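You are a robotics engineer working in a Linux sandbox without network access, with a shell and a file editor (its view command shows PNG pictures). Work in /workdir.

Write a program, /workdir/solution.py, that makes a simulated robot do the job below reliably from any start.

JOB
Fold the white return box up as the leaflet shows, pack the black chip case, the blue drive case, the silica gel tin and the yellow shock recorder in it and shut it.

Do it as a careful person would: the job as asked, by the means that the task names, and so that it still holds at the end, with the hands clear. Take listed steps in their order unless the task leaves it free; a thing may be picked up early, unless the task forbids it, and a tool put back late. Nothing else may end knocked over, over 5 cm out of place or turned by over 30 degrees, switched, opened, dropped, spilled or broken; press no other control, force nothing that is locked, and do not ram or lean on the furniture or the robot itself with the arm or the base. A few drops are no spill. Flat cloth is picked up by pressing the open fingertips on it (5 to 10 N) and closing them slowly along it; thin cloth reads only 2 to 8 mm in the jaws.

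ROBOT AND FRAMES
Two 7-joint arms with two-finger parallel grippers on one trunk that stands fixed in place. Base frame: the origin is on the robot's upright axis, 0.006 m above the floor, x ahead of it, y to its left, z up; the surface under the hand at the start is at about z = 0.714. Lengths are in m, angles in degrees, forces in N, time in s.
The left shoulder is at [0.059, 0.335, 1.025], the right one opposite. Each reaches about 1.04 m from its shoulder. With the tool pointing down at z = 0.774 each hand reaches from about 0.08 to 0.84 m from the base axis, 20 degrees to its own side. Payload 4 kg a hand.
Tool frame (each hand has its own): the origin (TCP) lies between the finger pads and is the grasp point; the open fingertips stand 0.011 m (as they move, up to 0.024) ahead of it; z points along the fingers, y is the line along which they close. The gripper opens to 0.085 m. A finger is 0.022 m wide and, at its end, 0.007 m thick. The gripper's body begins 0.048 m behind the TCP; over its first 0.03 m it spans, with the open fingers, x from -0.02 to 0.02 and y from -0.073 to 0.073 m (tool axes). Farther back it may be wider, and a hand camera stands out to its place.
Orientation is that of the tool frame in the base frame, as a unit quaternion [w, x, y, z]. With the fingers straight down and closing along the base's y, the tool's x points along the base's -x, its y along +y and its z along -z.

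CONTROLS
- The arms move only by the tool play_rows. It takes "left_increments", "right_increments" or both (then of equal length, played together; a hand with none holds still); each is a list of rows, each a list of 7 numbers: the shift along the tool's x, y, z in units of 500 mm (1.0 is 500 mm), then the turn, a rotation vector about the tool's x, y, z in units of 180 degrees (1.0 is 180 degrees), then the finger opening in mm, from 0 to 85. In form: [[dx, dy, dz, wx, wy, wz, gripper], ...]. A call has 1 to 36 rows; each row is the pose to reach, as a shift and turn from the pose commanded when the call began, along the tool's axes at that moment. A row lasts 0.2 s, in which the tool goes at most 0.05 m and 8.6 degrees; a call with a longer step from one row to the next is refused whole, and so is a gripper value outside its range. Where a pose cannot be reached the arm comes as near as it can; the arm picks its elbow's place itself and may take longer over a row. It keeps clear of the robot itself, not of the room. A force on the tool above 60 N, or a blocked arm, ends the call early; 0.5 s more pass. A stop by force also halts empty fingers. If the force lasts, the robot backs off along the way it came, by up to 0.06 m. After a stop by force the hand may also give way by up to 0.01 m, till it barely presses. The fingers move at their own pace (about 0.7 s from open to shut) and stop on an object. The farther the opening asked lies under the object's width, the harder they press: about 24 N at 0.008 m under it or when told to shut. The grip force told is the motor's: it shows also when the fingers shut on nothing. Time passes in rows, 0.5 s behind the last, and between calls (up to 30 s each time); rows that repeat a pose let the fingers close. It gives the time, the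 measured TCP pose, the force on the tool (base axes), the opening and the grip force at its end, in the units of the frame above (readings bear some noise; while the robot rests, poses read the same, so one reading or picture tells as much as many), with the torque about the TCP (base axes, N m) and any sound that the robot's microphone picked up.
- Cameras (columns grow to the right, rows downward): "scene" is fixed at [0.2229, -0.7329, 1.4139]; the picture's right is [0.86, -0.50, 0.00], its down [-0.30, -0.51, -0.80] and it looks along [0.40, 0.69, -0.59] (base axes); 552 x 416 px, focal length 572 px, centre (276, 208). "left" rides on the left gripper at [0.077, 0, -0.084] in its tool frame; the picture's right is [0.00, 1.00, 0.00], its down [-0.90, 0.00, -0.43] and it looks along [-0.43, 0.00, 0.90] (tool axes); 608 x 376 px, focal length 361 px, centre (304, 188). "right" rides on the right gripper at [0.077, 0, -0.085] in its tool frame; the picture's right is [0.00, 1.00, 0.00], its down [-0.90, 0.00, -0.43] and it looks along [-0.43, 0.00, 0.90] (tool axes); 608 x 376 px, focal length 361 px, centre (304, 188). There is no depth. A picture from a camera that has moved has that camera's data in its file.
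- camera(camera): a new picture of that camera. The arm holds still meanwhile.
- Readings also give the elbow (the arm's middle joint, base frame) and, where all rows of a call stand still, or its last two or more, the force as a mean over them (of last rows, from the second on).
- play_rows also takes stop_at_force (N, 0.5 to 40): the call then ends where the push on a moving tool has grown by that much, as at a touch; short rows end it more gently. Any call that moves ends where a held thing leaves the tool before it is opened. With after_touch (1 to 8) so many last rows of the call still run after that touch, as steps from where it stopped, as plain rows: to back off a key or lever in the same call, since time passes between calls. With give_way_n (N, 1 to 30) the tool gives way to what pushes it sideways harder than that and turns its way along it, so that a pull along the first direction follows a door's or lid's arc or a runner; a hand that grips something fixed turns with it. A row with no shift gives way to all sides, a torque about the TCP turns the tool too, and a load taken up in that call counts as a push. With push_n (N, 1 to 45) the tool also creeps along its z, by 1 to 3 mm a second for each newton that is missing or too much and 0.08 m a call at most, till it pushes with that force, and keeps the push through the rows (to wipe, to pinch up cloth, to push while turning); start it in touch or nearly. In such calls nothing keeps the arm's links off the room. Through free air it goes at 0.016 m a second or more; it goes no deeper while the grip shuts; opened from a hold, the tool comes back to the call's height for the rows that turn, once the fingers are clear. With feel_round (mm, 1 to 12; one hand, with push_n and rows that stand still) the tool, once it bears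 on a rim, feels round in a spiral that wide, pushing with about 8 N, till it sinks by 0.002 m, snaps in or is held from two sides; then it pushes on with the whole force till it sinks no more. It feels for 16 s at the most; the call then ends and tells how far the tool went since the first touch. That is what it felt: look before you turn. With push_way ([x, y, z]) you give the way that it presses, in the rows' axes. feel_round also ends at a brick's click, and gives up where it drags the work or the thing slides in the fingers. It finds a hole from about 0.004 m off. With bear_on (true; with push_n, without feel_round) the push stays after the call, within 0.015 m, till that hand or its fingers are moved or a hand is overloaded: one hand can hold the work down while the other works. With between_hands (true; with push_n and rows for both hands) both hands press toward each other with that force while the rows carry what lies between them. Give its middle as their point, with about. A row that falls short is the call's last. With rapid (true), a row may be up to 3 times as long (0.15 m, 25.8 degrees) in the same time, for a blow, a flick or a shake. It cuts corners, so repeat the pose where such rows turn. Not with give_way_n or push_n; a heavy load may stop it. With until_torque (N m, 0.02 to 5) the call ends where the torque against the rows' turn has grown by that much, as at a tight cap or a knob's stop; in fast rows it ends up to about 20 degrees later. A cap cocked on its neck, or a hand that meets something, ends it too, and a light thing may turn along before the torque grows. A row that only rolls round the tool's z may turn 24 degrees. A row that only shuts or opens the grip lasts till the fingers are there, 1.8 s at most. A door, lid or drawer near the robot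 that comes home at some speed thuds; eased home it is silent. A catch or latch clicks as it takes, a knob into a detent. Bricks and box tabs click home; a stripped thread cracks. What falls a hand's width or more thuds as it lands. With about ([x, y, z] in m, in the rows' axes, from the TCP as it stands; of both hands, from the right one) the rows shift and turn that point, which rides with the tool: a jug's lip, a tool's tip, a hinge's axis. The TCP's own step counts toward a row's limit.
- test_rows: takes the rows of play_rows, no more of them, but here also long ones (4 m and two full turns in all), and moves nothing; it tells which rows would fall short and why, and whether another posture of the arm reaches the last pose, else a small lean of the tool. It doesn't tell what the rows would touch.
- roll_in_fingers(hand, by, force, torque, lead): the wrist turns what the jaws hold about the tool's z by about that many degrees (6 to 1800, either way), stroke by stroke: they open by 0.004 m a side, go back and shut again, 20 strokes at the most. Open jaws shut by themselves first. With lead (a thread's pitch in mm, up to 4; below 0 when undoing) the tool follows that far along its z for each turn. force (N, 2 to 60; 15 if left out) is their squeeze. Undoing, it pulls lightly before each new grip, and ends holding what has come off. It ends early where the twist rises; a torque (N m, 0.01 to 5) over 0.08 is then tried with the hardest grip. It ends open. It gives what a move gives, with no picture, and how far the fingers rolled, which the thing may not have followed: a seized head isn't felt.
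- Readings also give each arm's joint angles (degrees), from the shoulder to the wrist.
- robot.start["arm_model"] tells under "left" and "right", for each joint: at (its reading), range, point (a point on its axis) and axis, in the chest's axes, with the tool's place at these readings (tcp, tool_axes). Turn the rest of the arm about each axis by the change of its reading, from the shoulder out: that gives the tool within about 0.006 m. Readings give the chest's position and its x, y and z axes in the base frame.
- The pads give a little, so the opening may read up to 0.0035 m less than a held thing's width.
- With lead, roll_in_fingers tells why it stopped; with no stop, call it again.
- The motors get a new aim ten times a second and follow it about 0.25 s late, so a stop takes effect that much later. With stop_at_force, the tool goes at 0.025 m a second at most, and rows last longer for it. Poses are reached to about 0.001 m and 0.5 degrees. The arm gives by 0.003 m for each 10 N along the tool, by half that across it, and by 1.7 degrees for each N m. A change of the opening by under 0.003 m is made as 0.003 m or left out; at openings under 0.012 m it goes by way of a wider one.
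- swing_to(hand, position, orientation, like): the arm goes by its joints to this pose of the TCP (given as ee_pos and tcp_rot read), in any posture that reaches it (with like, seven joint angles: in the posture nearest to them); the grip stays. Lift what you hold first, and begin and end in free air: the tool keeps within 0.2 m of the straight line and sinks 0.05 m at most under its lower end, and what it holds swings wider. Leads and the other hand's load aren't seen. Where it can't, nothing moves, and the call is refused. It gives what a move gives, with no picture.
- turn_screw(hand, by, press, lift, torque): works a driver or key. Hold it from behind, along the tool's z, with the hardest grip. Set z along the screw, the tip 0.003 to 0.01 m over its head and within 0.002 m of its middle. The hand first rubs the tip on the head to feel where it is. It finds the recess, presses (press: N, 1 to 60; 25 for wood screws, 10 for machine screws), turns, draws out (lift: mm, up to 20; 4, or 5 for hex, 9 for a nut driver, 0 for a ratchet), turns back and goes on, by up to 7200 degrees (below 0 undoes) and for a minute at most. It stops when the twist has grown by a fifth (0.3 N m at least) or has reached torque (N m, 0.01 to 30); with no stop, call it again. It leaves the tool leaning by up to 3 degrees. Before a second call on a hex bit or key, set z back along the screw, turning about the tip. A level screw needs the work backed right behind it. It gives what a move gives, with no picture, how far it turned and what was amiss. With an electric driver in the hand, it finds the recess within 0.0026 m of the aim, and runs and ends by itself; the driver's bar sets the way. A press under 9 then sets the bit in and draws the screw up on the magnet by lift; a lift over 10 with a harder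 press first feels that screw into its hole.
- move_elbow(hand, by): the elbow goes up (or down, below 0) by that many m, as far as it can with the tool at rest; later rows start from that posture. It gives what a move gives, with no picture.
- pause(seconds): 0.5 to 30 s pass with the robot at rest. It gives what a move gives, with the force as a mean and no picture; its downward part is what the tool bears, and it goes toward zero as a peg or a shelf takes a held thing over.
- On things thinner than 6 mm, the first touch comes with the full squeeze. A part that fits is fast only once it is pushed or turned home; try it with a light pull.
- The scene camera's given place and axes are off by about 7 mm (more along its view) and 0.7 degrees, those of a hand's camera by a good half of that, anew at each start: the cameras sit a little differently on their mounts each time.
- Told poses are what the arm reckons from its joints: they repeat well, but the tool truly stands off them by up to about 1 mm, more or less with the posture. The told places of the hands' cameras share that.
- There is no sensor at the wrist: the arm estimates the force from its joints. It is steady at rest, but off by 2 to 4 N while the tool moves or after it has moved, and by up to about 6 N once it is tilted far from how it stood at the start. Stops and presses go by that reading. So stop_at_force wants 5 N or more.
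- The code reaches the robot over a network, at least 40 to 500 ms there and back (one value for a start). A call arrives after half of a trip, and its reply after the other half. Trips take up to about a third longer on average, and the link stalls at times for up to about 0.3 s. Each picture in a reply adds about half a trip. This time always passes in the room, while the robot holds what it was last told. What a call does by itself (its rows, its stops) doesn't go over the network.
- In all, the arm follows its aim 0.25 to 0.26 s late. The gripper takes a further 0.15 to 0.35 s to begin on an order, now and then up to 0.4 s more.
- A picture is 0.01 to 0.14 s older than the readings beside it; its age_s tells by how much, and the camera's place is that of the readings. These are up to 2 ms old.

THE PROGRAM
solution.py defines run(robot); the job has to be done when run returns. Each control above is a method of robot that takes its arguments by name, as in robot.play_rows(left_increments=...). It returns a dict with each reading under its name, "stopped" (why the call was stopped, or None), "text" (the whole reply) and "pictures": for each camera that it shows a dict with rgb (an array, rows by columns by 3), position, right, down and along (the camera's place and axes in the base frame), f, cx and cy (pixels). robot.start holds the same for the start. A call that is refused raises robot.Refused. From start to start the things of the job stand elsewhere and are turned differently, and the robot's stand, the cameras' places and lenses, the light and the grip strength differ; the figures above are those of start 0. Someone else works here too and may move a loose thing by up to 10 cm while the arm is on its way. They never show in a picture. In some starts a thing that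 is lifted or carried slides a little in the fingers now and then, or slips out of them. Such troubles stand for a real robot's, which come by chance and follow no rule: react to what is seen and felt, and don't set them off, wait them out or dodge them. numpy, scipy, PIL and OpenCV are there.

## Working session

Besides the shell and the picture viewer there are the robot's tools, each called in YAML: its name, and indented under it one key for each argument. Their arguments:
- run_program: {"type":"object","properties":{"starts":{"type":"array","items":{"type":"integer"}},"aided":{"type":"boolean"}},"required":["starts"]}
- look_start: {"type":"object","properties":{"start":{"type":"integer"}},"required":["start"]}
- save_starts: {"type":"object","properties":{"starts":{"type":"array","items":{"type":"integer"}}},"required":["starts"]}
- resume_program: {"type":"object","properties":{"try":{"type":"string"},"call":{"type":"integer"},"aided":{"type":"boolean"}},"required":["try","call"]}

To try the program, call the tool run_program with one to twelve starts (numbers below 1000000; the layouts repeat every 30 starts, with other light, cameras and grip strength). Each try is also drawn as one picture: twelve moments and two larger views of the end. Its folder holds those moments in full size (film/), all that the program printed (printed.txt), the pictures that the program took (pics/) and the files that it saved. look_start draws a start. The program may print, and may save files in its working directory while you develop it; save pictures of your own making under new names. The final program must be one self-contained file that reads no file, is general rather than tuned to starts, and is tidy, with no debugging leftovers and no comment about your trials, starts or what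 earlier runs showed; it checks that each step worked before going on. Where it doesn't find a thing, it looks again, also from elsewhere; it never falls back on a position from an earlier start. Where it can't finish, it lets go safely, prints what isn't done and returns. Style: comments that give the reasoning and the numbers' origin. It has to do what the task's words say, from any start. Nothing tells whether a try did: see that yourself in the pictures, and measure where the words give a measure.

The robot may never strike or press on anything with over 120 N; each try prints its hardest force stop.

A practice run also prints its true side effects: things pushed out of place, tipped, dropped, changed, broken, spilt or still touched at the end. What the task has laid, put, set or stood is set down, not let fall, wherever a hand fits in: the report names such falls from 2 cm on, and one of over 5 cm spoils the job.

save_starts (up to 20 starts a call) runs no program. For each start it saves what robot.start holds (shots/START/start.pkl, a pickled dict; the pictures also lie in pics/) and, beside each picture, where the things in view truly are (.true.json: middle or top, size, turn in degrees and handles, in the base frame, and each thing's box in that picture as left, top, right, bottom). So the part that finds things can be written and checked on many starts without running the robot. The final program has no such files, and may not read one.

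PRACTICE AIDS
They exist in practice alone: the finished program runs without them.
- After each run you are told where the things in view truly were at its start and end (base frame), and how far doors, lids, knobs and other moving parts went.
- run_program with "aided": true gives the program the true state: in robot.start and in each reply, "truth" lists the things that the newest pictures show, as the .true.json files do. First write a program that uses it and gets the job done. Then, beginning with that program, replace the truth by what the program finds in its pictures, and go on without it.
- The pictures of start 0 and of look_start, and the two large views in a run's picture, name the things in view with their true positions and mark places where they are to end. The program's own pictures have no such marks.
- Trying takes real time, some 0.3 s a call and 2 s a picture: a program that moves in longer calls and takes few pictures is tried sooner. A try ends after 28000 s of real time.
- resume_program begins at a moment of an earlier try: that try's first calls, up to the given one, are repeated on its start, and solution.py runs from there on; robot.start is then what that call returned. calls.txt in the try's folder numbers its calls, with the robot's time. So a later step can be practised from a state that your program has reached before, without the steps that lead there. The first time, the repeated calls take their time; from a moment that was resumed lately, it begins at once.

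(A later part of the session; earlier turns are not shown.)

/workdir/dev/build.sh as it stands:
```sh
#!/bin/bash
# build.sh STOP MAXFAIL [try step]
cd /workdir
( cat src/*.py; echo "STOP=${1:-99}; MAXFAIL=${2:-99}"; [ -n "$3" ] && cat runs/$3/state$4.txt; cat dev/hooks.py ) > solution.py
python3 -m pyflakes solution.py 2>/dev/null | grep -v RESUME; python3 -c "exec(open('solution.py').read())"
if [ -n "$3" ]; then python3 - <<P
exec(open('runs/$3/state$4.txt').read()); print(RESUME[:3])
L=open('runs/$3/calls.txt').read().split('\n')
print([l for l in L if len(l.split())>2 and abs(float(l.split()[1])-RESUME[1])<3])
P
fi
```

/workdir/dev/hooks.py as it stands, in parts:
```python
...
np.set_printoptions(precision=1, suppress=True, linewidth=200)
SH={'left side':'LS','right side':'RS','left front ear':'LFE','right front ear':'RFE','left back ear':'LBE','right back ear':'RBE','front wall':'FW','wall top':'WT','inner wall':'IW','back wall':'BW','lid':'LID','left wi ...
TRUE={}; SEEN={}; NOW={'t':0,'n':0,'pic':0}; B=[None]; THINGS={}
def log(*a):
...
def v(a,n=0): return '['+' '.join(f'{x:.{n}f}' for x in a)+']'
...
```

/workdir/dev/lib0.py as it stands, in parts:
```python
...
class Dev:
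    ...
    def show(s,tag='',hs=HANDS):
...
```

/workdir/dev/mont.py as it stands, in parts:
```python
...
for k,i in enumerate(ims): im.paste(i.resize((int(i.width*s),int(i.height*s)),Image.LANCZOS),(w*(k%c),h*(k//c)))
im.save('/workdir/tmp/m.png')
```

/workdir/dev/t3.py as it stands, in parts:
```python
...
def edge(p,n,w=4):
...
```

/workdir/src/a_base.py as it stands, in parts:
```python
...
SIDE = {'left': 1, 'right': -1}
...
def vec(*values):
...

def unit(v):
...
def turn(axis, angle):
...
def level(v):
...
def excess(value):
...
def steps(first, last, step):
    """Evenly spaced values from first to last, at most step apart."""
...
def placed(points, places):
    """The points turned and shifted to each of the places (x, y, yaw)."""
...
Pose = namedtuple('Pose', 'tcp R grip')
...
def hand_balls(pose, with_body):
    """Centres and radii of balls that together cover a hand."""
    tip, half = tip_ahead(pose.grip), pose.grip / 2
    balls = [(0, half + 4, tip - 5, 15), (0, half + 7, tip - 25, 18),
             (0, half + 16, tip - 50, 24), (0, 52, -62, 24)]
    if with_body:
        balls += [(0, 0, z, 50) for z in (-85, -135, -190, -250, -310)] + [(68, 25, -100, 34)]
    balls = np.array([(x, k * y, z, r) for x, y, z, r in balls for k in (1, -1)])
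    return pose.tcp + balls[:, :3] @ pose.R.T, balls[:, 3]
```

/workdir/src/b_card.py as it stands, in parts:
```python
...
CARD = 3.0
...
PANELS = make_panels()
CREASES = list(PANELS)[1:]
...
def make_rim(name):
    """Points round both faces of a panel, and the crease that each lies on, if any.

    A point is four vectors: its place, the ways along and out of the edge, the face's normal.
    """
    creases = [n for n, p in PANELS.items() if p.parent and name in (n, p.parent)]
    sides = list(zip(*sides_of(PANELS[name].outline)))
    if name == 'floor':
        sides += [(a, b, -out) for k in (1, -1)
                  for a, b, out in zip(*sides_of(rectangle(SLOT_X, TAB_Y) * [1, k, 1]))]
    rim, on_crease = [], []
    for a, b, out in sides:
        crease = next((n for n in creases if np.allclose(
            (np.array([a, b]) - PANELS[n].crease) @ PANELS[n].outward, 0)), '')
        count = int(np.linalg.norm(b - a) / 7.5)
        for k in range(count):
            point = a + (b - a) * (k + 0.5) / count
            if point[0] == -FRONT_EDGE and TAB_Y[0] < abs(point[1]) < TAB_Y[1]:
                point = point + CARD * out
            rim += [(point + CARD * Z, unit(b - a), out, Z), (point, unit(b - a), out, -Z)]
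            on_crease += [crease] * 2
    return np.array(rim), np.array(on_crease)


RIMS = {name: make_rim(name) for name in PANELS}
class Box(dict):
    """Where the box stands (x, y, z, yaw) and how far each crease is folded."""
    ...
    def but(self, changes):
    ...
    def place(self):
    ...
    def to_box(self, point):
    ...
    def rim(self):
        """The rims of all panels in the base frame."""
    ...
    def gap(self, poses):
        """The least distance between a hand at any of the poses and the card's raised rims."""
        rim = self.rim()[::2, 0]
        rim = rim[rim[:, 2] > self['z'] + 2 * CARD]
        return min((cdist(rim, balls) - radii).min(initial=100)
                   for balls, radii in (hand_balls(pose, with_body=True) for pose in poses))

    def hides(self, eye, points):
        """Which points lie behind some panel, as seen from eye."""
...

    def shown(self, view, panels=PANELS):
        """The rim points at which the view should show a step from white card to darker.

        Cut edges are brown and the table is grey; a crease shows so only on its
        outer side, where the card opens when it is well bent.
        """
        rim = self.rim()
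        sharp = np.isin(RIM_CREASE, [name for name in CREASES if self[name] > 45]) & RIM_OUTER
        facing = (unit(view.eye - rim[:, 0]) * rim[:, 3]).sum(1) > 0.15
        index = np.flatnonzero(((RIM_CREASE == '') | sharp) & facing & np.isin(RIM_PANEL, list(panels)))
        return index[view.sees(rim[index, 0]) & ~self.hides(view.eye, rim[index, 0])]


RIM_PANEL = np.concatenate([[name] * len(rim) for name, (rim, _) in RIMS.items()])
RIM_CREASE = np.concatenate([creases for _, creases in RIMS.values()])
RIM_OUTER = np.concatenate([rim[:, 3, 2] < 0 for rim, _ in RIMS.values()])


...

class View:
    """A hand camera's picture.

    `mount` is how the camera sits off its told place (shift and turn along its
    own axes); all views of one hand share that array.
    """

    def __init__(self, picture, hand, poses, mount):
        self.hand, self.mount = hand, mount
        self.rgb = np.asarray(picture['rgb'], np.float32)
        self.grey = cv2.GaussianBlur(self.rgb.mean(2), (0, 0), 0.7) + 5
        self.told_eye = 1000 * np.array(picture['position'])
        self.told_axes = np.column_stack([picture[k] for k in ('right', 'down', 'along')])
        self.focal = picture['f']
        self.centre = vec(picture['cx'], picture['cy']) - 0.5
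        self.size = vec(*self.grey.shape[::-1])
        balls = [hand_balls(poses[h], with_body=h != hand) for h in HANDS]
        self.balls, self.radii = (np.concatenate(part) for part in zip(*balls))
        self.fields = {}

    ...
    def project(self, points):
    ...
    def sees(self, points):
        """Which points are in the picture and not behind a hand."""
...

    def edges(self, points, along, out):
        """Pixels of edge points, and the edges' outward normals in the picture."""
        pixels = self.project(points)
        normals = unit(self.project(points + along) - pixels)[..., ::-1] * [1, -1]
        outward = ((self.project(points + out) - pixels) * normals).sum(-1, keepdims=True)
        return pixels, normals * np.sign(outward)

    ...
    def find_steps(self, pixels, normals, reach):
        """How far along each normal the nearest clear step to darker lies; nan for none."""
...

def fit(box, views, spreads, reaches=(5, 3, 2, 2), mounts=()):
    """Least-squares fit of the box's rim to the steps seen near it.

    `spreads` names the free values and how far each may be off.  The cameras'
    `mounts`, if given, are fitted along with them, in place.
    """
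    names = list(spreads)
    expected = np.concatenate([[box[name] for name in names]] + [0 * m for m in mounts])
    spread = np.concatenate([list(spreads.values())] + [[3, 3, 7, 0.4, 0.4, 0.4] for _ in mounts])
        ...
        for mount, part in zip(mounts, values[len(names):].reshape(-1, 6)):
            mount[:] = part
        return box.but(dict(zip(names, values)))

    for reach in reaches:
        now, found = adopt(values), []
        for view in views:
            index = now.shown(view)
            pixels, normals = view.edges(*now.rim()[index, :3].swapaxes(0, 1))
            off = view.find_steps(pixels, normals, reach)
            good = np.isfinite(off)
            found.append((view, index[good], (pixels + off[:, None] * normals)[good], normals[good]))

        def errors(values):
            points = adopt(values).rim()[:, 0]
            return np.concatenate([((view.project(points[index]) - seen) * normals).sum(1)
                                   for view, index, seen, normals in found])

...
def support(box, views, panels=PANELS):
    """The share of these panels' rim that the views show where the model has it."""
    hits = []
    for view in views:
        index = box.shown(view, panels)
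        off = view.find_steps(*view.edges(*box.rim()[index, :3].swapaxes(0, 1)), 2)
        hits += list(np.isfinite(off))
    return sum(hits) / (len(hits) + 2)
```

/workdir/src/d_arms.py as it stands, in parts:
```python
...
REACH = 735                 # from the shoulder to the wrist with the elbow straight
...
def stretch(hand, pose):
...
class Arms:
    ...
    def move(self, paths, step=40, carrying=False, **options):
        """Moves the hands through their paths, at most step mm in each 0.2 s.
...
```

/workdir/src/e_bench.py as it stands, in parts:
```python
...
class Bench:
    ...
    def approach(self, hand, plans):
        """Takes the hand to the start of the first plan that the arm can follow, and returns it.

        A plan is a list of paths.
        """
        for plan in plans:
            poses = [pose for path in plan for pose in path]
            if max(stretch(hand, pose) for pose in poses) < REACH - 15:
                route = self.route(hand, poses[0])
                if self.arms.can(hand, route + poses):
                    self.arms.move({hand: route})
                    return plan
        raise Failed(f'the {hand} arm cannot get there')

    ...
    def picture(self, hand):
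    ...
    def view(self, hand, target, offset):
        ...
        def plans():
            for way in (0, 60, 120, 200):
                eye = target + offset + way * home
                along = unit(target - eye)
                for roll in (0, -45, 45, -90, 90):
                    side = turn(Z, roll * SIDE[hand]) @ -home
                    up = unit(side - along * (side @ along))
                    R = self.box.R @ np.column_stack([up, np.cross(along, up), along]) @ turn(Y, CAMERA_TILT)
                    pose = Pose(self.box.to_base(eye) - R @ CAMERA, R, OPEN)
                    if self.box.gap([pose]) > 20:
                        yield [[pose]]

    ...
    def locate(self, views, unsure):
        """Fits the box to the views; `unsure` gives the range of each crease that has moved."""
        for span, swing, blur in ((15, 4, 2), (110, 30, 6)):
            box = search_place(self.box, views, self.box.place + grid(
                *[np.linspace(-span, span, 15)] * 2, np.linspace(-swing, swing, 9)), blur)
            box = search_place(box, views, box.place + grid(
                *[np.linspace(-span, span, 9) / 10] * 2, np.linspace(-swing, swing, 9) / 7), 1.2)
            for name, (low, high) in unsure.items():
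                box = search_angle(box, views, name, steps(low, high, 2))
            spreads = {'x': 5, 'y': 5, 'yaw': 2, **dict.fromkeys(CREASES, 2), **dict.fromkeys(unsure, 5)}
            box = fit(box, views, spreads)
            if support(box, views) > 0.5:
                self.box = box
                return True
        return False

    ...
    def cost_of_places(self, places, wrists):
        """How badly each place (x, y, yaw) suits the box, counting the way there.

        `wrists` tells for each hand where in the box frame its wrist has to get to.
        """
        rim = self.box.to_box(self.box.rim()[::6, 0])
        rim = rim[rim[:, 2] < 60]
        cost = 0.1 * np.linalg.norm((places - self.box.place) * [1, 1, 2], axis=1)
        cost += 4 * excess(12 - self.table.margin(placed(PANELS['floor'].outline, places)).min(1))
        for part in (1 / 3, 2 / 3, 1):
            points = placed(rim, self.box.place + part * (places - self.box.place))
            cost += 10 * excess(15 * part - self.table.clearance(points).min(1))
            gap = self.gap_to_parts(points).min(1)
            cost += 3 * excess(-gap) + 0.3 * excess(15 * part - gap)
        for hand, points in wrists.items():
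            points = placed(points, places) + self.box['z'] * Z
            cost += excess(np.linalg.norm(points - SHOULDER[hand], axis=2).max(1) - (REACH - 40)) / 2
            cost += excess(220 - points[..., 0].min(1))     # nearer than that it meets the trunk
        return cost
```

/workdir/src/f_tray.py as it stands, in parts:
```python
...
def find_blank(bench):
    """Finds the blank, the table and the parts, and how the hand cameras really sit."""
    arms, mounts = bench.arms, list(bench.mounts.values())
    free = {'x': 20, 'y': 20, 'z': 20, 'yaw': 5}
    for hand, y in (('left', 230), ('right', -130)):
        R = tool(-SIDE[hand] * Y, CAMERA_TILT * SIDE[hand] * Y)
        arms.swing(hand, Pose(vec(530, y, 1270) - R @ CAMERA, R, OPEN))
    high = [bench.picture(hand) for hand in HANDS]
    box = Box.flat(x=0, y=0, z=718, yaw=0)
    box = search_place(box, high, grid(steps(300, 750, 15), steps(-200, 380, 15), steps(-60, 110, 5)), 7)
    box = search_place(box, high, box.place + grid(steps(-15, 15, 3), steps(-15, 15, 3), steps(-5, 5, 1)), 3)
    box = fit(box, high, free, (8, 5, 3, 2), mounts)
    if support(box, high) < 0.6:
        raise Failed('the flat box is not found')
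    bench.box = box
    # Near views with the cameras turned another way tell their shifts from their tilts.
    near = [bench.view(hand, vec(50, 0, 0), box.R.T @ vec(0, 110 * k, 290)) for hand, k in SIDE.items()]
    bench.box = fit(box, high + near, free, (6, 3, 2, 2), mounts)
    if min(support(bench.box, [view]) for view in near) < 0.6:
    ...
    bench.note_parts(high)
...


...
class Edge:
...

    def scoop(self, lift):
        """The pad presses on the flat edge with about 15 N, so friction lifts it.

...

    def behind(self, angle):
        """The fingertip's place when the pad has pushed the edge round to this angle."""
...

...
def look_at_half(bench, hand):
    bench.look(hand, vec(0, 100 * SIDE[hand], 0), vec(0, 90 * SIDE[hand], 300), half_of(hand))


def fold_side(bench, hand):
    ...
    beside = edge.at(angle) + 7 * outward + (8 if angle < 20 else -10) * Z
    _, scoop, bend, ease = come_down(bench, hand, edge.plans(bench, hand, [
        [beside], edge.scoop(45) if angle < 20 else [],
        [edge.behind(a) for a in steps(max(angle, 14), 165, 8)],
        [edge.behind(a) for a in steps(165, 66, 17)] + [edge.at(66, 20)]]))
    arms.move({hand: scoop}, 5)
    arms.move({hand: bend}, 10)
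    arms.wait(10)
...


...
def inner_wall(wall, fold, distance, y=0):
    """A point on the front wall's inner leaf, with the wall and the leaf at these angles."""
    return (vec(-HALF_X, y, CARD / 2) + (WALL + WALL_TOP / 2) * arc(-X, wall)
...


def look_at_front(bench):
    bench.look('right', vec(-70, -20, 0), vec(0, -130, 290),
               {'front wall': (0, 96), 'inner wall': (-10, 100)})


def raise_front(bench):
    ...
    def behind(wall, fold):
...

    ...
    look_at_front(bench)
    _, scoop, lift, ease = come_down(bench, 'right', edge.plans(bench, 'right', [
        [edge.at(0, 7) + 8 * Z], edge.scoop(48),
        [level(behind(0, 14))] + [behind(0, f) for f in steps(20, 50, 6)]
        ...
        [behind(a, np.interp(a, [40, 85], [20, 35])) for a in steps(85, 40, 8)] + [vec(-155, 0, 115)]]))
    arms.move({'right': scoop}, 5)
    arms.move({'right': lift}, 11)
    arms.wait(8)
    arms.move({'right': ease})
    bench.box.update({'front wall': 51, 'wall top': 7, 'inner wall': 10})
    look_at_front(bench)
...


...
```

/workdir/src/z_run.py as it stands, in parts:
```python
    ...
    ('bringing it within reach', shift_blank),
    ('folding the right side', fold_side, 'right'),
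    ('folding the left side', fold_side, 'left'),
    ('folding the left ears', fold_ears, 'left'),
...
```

```bash
cd /workdir && cat > dev/vt.py <<'E'
import pickle,time,sys,glob
for _f in sorted(glob.glob('/workdir/src/*.py')): exec(compile(open(_f).read(),_f,'exec'))
np.set_printoptions(precision=2,suppress=True,linewidth=200)
SH={'left side':'LS','right side':'RS','left front ear':'LFE','right front ear':'RFE','left back ear':'LBE','right back ear':'RBE','front wall':'FW','wall top':'WT','inner wall':'IW','back wall':'BW','lid':'LID','left wing':'LW','right wing':'RW','flap':'FL'}
def load(f):
    D=pickle.load(open(f,'rb'))
    D['V']=[View(p,h,{k:Pose(*x) for k,x in ps.items()},D['mounts'][h]) for p,h,ps in D['views']]
    return D
def draw(box,v,s=1.5):
    im=cv2.resize(v.rgb.astype('u1'),None,fx=s,fy=s,interpolation=cv2.INTER_CUBIC)
    if box is None: return im
    i=box.shown(v); p,n=v.edges(*box.rim()[i,:3].swapaxes(0,1)); o=v.find_steps(p,n,2)
    for q,k in zip(p,o): cv2.circle(im,tuple(np.rint(((q+.5)*s-.5)*4).astype(int)),5,(0,255,0) if np.isfinite(k) else (255,0,0),-1,cv2.LINE_AA,2)
    return im
def save(ims,c):
    ims=list(ims); ims+=[0*ims[0]]*(-len(ims)%c)
    cv2.imwrite('/workdir/tmp/m.png',np.vstack([np.hstack(ims[i:i+c]) for i in range(0,len(ims),c)])[...,::-1])
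E
cat > dev/show.py <<'E'
exec(open('/workdir/dev/vt.py').read())
ims=[]
for a in sys.argv[1:]:
    f,w=(a.split(':')+['after'])[:2]; D=load('runs/'+f+'.pkl')
    ims+=[draw(None if w=='raw' else Box({**D['after'],**D[w]}),v) for v in D['V']]
save(ims,2)
E
python3 dev/show.py 050_start0/look006:raw 050_start0/look006 050_start0/look009 050_start3/look006; grep -h -i "scoop\|lift\|rest" runs/041*/log.txt runs/02[4-8]*/log.txt | cut -c1-120 | head -30
```

```text
21s scoop l:[0.4 150.1 1.6] F[-1 13 5] g33  
24s lift l:[0.4 139.8 31.7] F[0 15 4] g33 LS=36  
26s rest l:[-0.1 161.1 2.6] F[1 1 2] g30 LS=9  
22s scoop l:[-0.0 150.4 1.2] F[1 14 4] g32  
24s lift l:[0.2 140.3 30.5] F[-1 17 6] g33 LS=35  
26s rest l:[-0.4 161.0 2.7] F[-0 -1 3] g30 LS=10  
11s scoop r:[-0.1 -151.3 1.3] F[-2 -12 3] g32  
13s lift r:[-0.2 -139.8 32.4] F[-1 -12 1] g32 RS=38  
15s rest r:[-0.5 -160.7 2.1] F[1 1 2] g30 RS=9  
52s scoop l:[0.1 151.4 1.5] F[1 11 4] g32  
54s lift l:[0.2 140.6 31.6] F[-1 12 5] g32 LS=37  
56s rest l:[0.7 160.7 2.1] F[2 1 1] g30 LS=8  
138s scoop r:[-192.4 -0.1 1.1] F[-14 -0 6] g32  
140s lift r:[-179.4 -1.1 34.1] F[-15 -1 5] g32 box[0 1 2]0/0 IW=22 WT=18  
142s rest r:[-201.4 0.0 1.7] F[1 -0 1] g30 IW=5 WT=2  
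```

View /workdir/tmp/m.png

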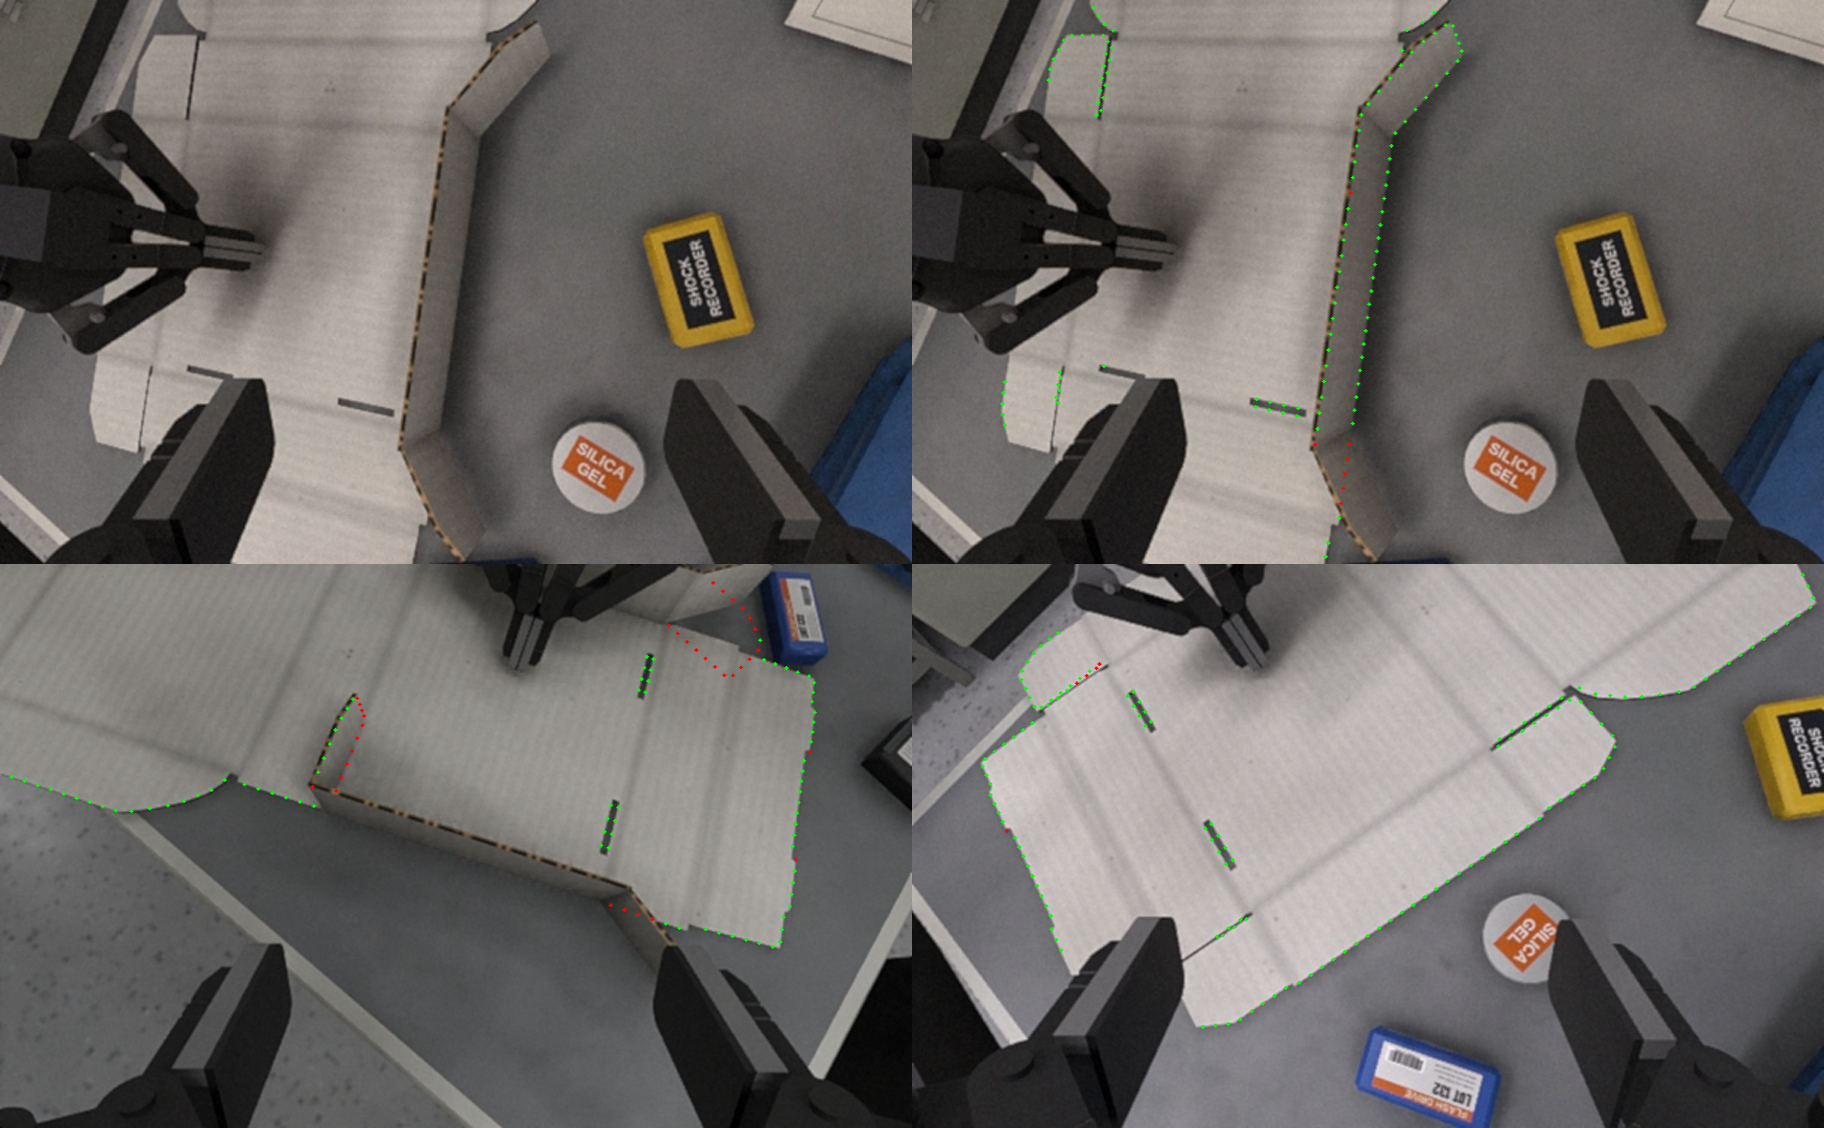

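```bash
cd /workdir && cat > dev/t6.py <<'E'
exec(open('/workdir/dev/vt.py').read())
from PIL import Image
ims=[]
fs=['050_start0/pics/*6_right.png','050_start15/pics/*6_right.png']
L=[load('runs/050_start0/look009.pkl')['V'][0].rgb,load('runs/050_start15/look006.pkl')['V'][0].rgb]
for p in (sorted(glob.glob('runs/048_start7/pics/*right.png'))[-1],sorted(glob.glob('runs/045_start7/pics/*right.png'))[-1],sorted(glob.glob('runs/044_start7/pics/*left.png'))[1],sorted(glob.glob('runs/044_start7/pics/*right.png'))[3]): L.append(np.array(Image.open(p).convert('RGB'),'f4'))
for rgb in L:
    g=rgb.mean(2); white=rgb[g>np.percentile(g,80)].mean(0)
    w=cv2.GaussianBlur((rgb/white)@np.float32([1,0,-1]),(0,0),1.0)
    w=w-cv2.morphologyEx(w,cv2.MORPH_OPEN,np.ones((11,11)))
    ims+=[rgb.astype('u1'),np.repeat(np.clip(w*1500,0,255).astype('u1')[...,None],3,2)]
save([cv2.resize(i,None,fx=.8,fy=.8,interpolation=cv2.INTER_AREA) for i in ims],4)
E
python3 dev/t6.py
```

```text
(no output)
```

View /workdir/tmp/m.png

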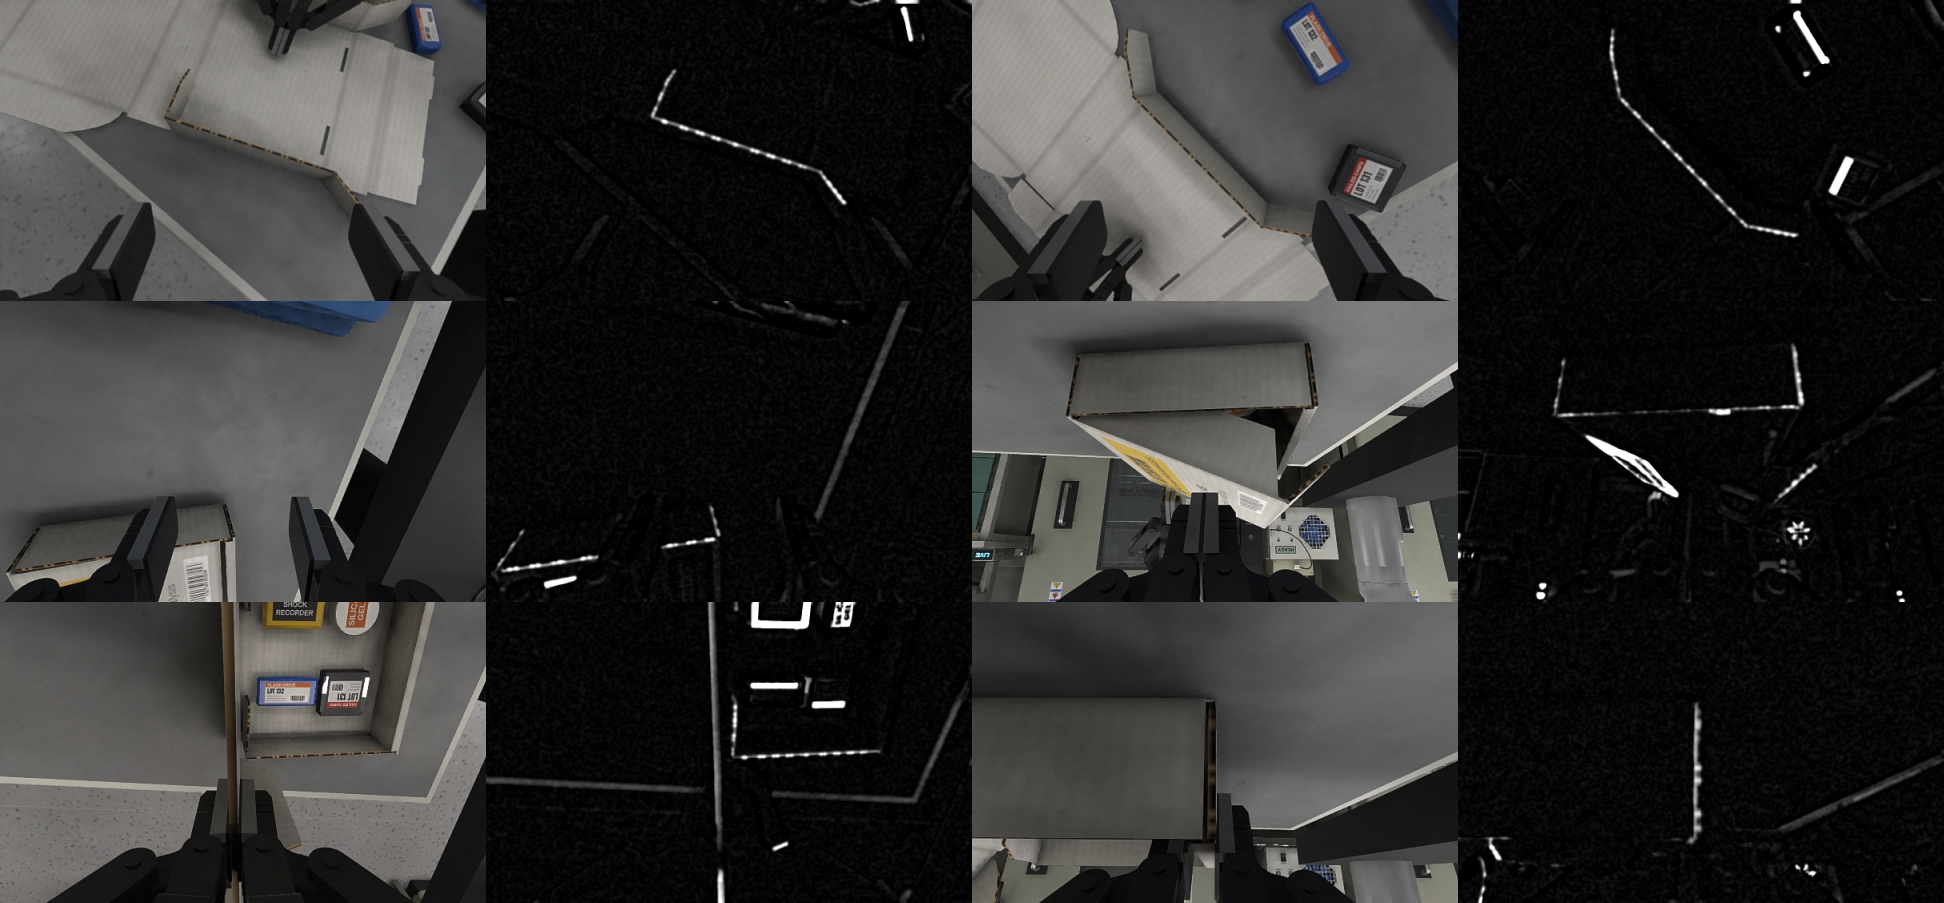

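```bash
cd /workdir && cat > dev/ed.py <<'E'
def sub(f,*pairs):
    p='/workdir/'+(f if '/' in f else 'src/'+f)+'.py'; s=open(p).read()
    for a,b in zip(pairs[::2],pairs[1::2]):
        if isinstance(a,tuple):
            i=s.index(a[0]); j=s.index(a[1],i+1) if a[1] else len(s); s=s[:i]+b+s[j:]
        else:
            assert s.count(a)==1,(s.count(a),a); s=s.replace(a,b)
    open(p,'w').write(s)
E
python3 - <<'E'
exec(open('/workdir/dev/ed.py').read())
sub('b_card',
'''"""Points round both faces of a panel, and the crease that each lies on, if any.

    A point is four vectors: its place, the ways along and out of the edge, the face's normal.''',
'''"""Points round a panel, and the crease that each lies on, if any.

    They come in threes: on the inner face, on the outer face and on the cut between them.
    A point is four vectors: its place, the ways along and across the edge, its face's normal.''',
'''            rim += [(point + CARD * Z, unit(b - a), out, Z), (point, unit(b - a), out, -Z)]
            on_crease += [crease] * 2''',
'''            rim += [(point + CARD * Z, unit(b - a), out, Z), (point, unit(b - a), out, -Z),
                    (point + CARD / 2 * Z, unit(b - a), Z, out)]
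            on_crease += [crease] * 3''',
"rim = self.rim()[::2, 0]","rim = self.rim()[RIM_CUT, 0]",
('    def shown(','\n\nRIM_PANEL'),
'''    def shown(self, view, panels=PANELS):
        """The rim points that the view should show.

        A cut shows as a brown band where it faces the camera.  A face shows as
        a step from white to darker only where it is lit, which is from above.
        """
        rim = self.rim()
        facing = (unit(view.eye - rim[:, 0]) * rim[:, 3]).sum(1)
        sharp = np.isin(RIM_CREASE, [name for name in CREASES if self[name] > 60]) & RIM_OUTER
        clear = np.where(RIM_CUT, facing > 0.55, (facing > 0.15) & (rim[:, 3, 2] > 0.5))
        index = np.flatnonzero(((RIM_CREASE == '') | sharp) & clear & np.isin(RIM_PANEL, list(panels)))
        return index[view.sees(rim[index, 0]) & ~self.hides(view.eye, rim[index, 0] + 2 * rim[index, 3])]

    def marks(self, view, index):
        """How these rim points lie in the picture."""
        return view.marks(*self.rim()[index, :3].swapaxes(0, 1), RIM_CUT[index])
''',
"RIM_OUTER = np.concatenate([rim[:, 3, 2] < 0 for rim, _ in RIMS.values()])","RIM_INNER, RIM_OUTER, RIM_CUT = (np.arange(len(RIM_PANEL)) % 3 == k for k in range(3))",
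"class View:","Marks = namedtuple('Marks', 'pixels normals cut')\n\n\nclass View:",
"        self.told_eye = 1000","""        white = self.rgb[self.grey >= np.percentile(self.grey, 80)].mean(0)
        warmth = cv2.GaussianBlur(self.rgb[..., 0] / white[0] - self.rgb[..., 2] / white[2], (0, 0), 1)
        self.brown = ndimage.white_tophat(np.maximum(warmth, -0.06), 13)
        self.told_eye = 1000""",
('    def edges(','def fit('),
'''    def marks(self, points, along, across, cut):
        """Pixels of edge points, and the edges' outward normals in the picture."""
        pixels = self.project(points)
        normals = unit(self.project(points + along) - pixels)[..., ::-1] * [1, -1]
        outward = ((self.project(points + across) - pixels) * normals).sum(-1, keepdims=True)
        return Marks(pixels, normals * np.sign(outward), cut)

    def match(self, marks, blur):
        """From 0 to 1, how clearly the picture has a step or a brown band at the marks."""
        def at(field, pixels):
            pixels = np.clip(np.rint(pixels), 0, self.size - 1).astype(int)
            return field[pixels[..., 1], pixels[..., 0]]

        if blur not in self.fields:
            slope = np.dstack(np.gradient(cv2.GaussianBlur(np.log(self.grey), (0, 0), blur))[::-1])
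            self.fields[blur] = (-slope / np.hypot(np.linalg.norm(slope, axis=2, keepdims=True), 0.06 / blur),
                                 cv2.GaussianBlur(np.clip(self.brown / 0.08 - 0.2, 0, 1), (0, 0), blur) * blur)
        darkening, band = self.fields[blur]
        pixels, normals, cut = marks
        beside = sum(at(band, pixels + k * (2 * blur + 3) * normals) for k in (1, -1)) / 2
        return np.where(cut, np.clip(at(band, pixels) - beside, 0, 1),
                        excess((at(darkening, pixels) * normals).sum(-1)) ** 3)

    def misses(self, marks, reach):
        """How far along each mark's normal the nearest clear step or band lies; nan for none."""
        def profile(image):
            return sum(ndimage.map_coordinates(image, (lines + k * along).T[::-1], order=1, mode='nearest').T
                       for k in (-3, -1, 1, 3)) / 4

        pixels, normals, cut = marks
        offsets = np.arange(-reach - 1.5, reach + 2, 0.5)
        lines = pixels[:, None] + offsets[:, None] * normals[:, None]
        along = normals[:, None, ::-1] * [1, -1]
        grey = profile(self.grey)
        strength = np.where(cut[:, None], 1.7 * profile(self.brown)[:, 2:-2],
                            (grey[:, :-4] - grey[:, 4:]) / grey.max(1, keepdims=True))
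        before, peak, after = strength[:, :-2], strength[:, 1:-1], strength[:, 2:]
        offsets = offsets[3:-3]
        merit = peak * ((peak >= before) & (peak > after) & (peak > 0.06))
        best = np.arange(len(pixels)), (merit / (1 + (offsets / reach) ** 2)).argmax(1)
        between = (after[best] - before[best]) / np.maximum(
            2 * peak[best] - before[best] - after[best], 1e-9)
        return np.where(merit[best] > 0, offsets[best[1]] + between / 4, np.nan)


def search_place(box, views, places, blur, index=None):
    """The box at the one of the places (x, y, yaw) that the views bear out best.

    It goes by the rim points in `index`, or else by those shown at its present place.
    """
    score = np.zeros(len(places))
    for view in views:
        shown = box.shown(view) if index is None else index
        rim = box.but({'x': 0, 'y': 0, 'yaw': 0}).rim()[shown]
        for first in range(0, len(places), 500):
            some = places[first:first + 500]
            ways = (placed(rim[:, k], some * [0, 0, 1]) for k in (1, 2))
            marks = view.marks(placed(rim[:, 0], some), *ways, RIM_CUT[shown])
            inside = ((marks.pixels > 0) & (marks.pixels < view.size)).all(-1)
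            score[first:first + 500] += ((view.match(marks, blur) - 0.2) * inside).sum(1)
    return box.but(dict(zip(('x', 'y', 'yaw'), places[score.argmax()])))


def search_angle(box, views, name, angles):
    """The box with that crease at the one of the angles that the views bear out best."""
    def score(angle):
        trial = box.but({name: angle})
        return sum((view.match(trial.marks(view, trial.shown(view, [name])), 1.2) - 0.15).sum()
                   for view in views) - 0.01 * abs(angle - box[name])

    return box.but({name: max(angles, key=score)})


''',
'''            pixels, normals = view.edges(*now.rim()[index, :3].swapaxes(0, 1))
            off = view.find_steps(pixels, normals, reach)''','''            pixels, normals, _ = marks = now.marks(view, index)
            off = view.misses(marks, reach)''',
('    hits = []',None),'''    misses = np.concatenate([view.misses(box.marks(view, box.shown(view, panels)), 2) for view in views])
    return np.isfinite(misses).sum() / (len(misses) + 2)


''')
sub('a_base','''    balls = [(0, half + 4, tip - 5, 15), (0, half + 7, tip - 25, 18),
             (0, half + 16, tip - 50, 24), (0, 52, -62, 24)]''','''    balls = [(x, half + out, tip - back, radius) for x in (-6, 6)
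             for out, back, radius in ((4, 4, 8), (6, 16, 10), (7, 30, 11), (12, 46, 16))]
    balls += [(0, 52, -62, 24)]''')
sub('e_bench',"rim = self.box.to_box(self.box.rim()[::6, 0])","rim = self.box.to_box(self.box.rim()[::9, 0])",
"for roll in (0, -45, 45, -90, 90):\n                    side = turn(Z, roll * SIDE[hand]) @ -home","for roll in (0, 30, -30, 60, 90, 135):\n                    side = turn(Z, roll * SIDE[hand]) @ (-SIDE[hand] * Y)",
"            if max(stretch(hand, pose) for pose in poses) < REACH - 15:","            if all(250 < stretch(hand, pose) < REACH - 15 for pose in poses):")
sub('f_tray',"steps(-60, 110, 5)), 7)","steps(-60, 110, 5)), 7,\n                       np.flatnonzero(RIM_INNER & (RIM_CREASE == ''))[::3])",
"vec(0, 100 * SIDE[hand], 0), vec(0, 90 * SIDE[hand], 300)","vec(0, 130 * SIDE[hand], 0), vec(0, 20 * SIDE[hand], 300)",
('    def scoop(','    def behind('),'''    def catch(self):
        """The fingertip slides along the table until its pad presses on the edge with about 14 N."""
        return [level(self.at(0, beyond)) + z * Z for beyond, z in ((6, -2), (-12, -2), (-12, 0))]

    def scoop(self, lift):
        """Friction lifts the edge; let go, it stays some 8 degrees up and a fingertip fits under it."""
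        return [*(self.at(a, -12) for a in steps(3, lift, 7)),
                self.at(30, -3), self.at(20, 3), self.at(15, 8), self.at(0, 8)]

''',
"_, scoop, bend, ease = come_down","_, catch, scoop, bend, ease = come_down",
"[beside], edge.scoop(45) if angle < 20 else [],","[beside], edge.catch(), edge.scoop(45),",
"    arms.move({hand: scoop}, 5)\n","    if angle < 20:\n        arms.move({hand: catch}, 5)\n        arms.move({hand: scoop[:-4]}, 5)\n        arms.move({hand: scoop[-4:]}, 10)\n",
"_, scoop, lift, ease = come_down","_, catch, scoop, lift, ease = come_down",
"edge.scoop(48),","edge.catch(), edge.scoop(48),",
"    arms.move({'right': scoop}, 5)\n","    arms.move({'right': catch}, 5)\n    arms.move({'right': scoop[:-4]}, 5)\n    arms.move({'right': scoop[-4:]}, 10)\n")
sub('dev/vt',"p,n=v.edges(*box.rim()[i,:3].swapaxes(0,1)); o=v.find_steps(p,n,2)","m=box.marks(v,i); p=m.pixels; o=v.misses(m,2)")
E
cat > dev/relook.py <<'E'
exec(open('/workdir/dev/vt.py').read())
for pat in sys.argv[1:]:
  for f in sorted(glob.glob('runs/'+pat+'.pkl')):
    D=load(f); b=object.__new__(Bench); b.box=Box(D['before']); T=D['true'] or D['after']; t0=time.time()
    ok=b.locate(D['V'],D['unsure'])
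    print(f[5:-4],ok,'%.2f'%support(b.box,D['V']),np.array([b.box[k]-T[k] for k in('x','y','yaw')]).round(1),*[f"{SH[n]} {b.box[n]:.0f}/{T[n]:.0f}"+'!'*int(abs(b.box[n]-T[n])>4) for n in CREASES if n in T and (n in D['unsure'] or abs(b.box[n]-T[n])>4)],'%.1fs'%(time.time()-t0))
E
python3 dev/relook.py '050*/look*'; dev/build.sh
```

```text
050_start0/look005 True 0.94 [-0.3 -0.4  0.4] RS 0/0 RFE -1/0 RBE -1/0 0.8s
050_start0/look006 True 0.92 [ 0.3 -1.   0.5] RS 93/93 RFE -37/-36 RBE -37/-36 0.7s
050_start0/look007 True 0.92 [ 1.1 -0.5  0.4] LS -1/0 LFE -4/0 LBE -1/0 RFE 32/-36! 0.8s
050_start0/look008 True 0.90 [ 1.2 -1.   0.1] LS 93/93 LFE -38/-36 LBE -36/-36 RFE 31/-36! 0.7s
050_start0/look009 True 0.91 [ 0.3 -0.6  0.2] LS 86/86 LFE -39/-36 LBE 92/91 RFE 31/-36! 0.7s
050_start15/look005 True 0.94 [-1.3 -0.9 -0.2] RS 0/0 RFE -4/0! RBE -3/0 0.7s
050_start15/look006 True 0.94 [-0.3 -1.1  0.5] RS 94/94 RFE -41/-39 RBE -40/-39 0.7s
050_start15/look007 True 0.96 [0.4 0.3 0.5] LS 2/0 LFE -1/0 LBE -4/0! RFE 32/-39! 0.7s
050_start15/look008 True 0.98 [ 1.4 -0.4  0.5] BW -5/0! LID 5/0! LS 2/1 LFE -0/0 LBE -4/0! RFE 32/-39! 0.7s
050_start3/look005 True 0.93 [ 2.3 -1.7 -0.1] RS 2/0 RFE -1/-0 RBE -5/0! 0.7s
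050_start3/look006 True 0.94 [ 2.9 -1.5 -0.5] RS 2/0 RFE -1/0 RBE -5/0! 0.8s
```

```bash
cd /workdir && python3 - <<'E'
exec(open('/workdir/dev/ed.py').read())
sub('e_bench',"""            spreads = {'x': 5, 'y': 5, 'yaw': 2, **dict.fromkeys(CREASES, 2), **dict.fromkeys(unsure, 5)}
            box = fit(box, views, spreads)""","""            bent = {name: 5 if name in unsure else 2 for name in CREASES if abs(box[name]) > 5}
            box = fit(box, views, {'x': 5, 'y': 5, 'yaw': 2, **bent})""")
E
dev/build.sh
```

```text
(no output)
```

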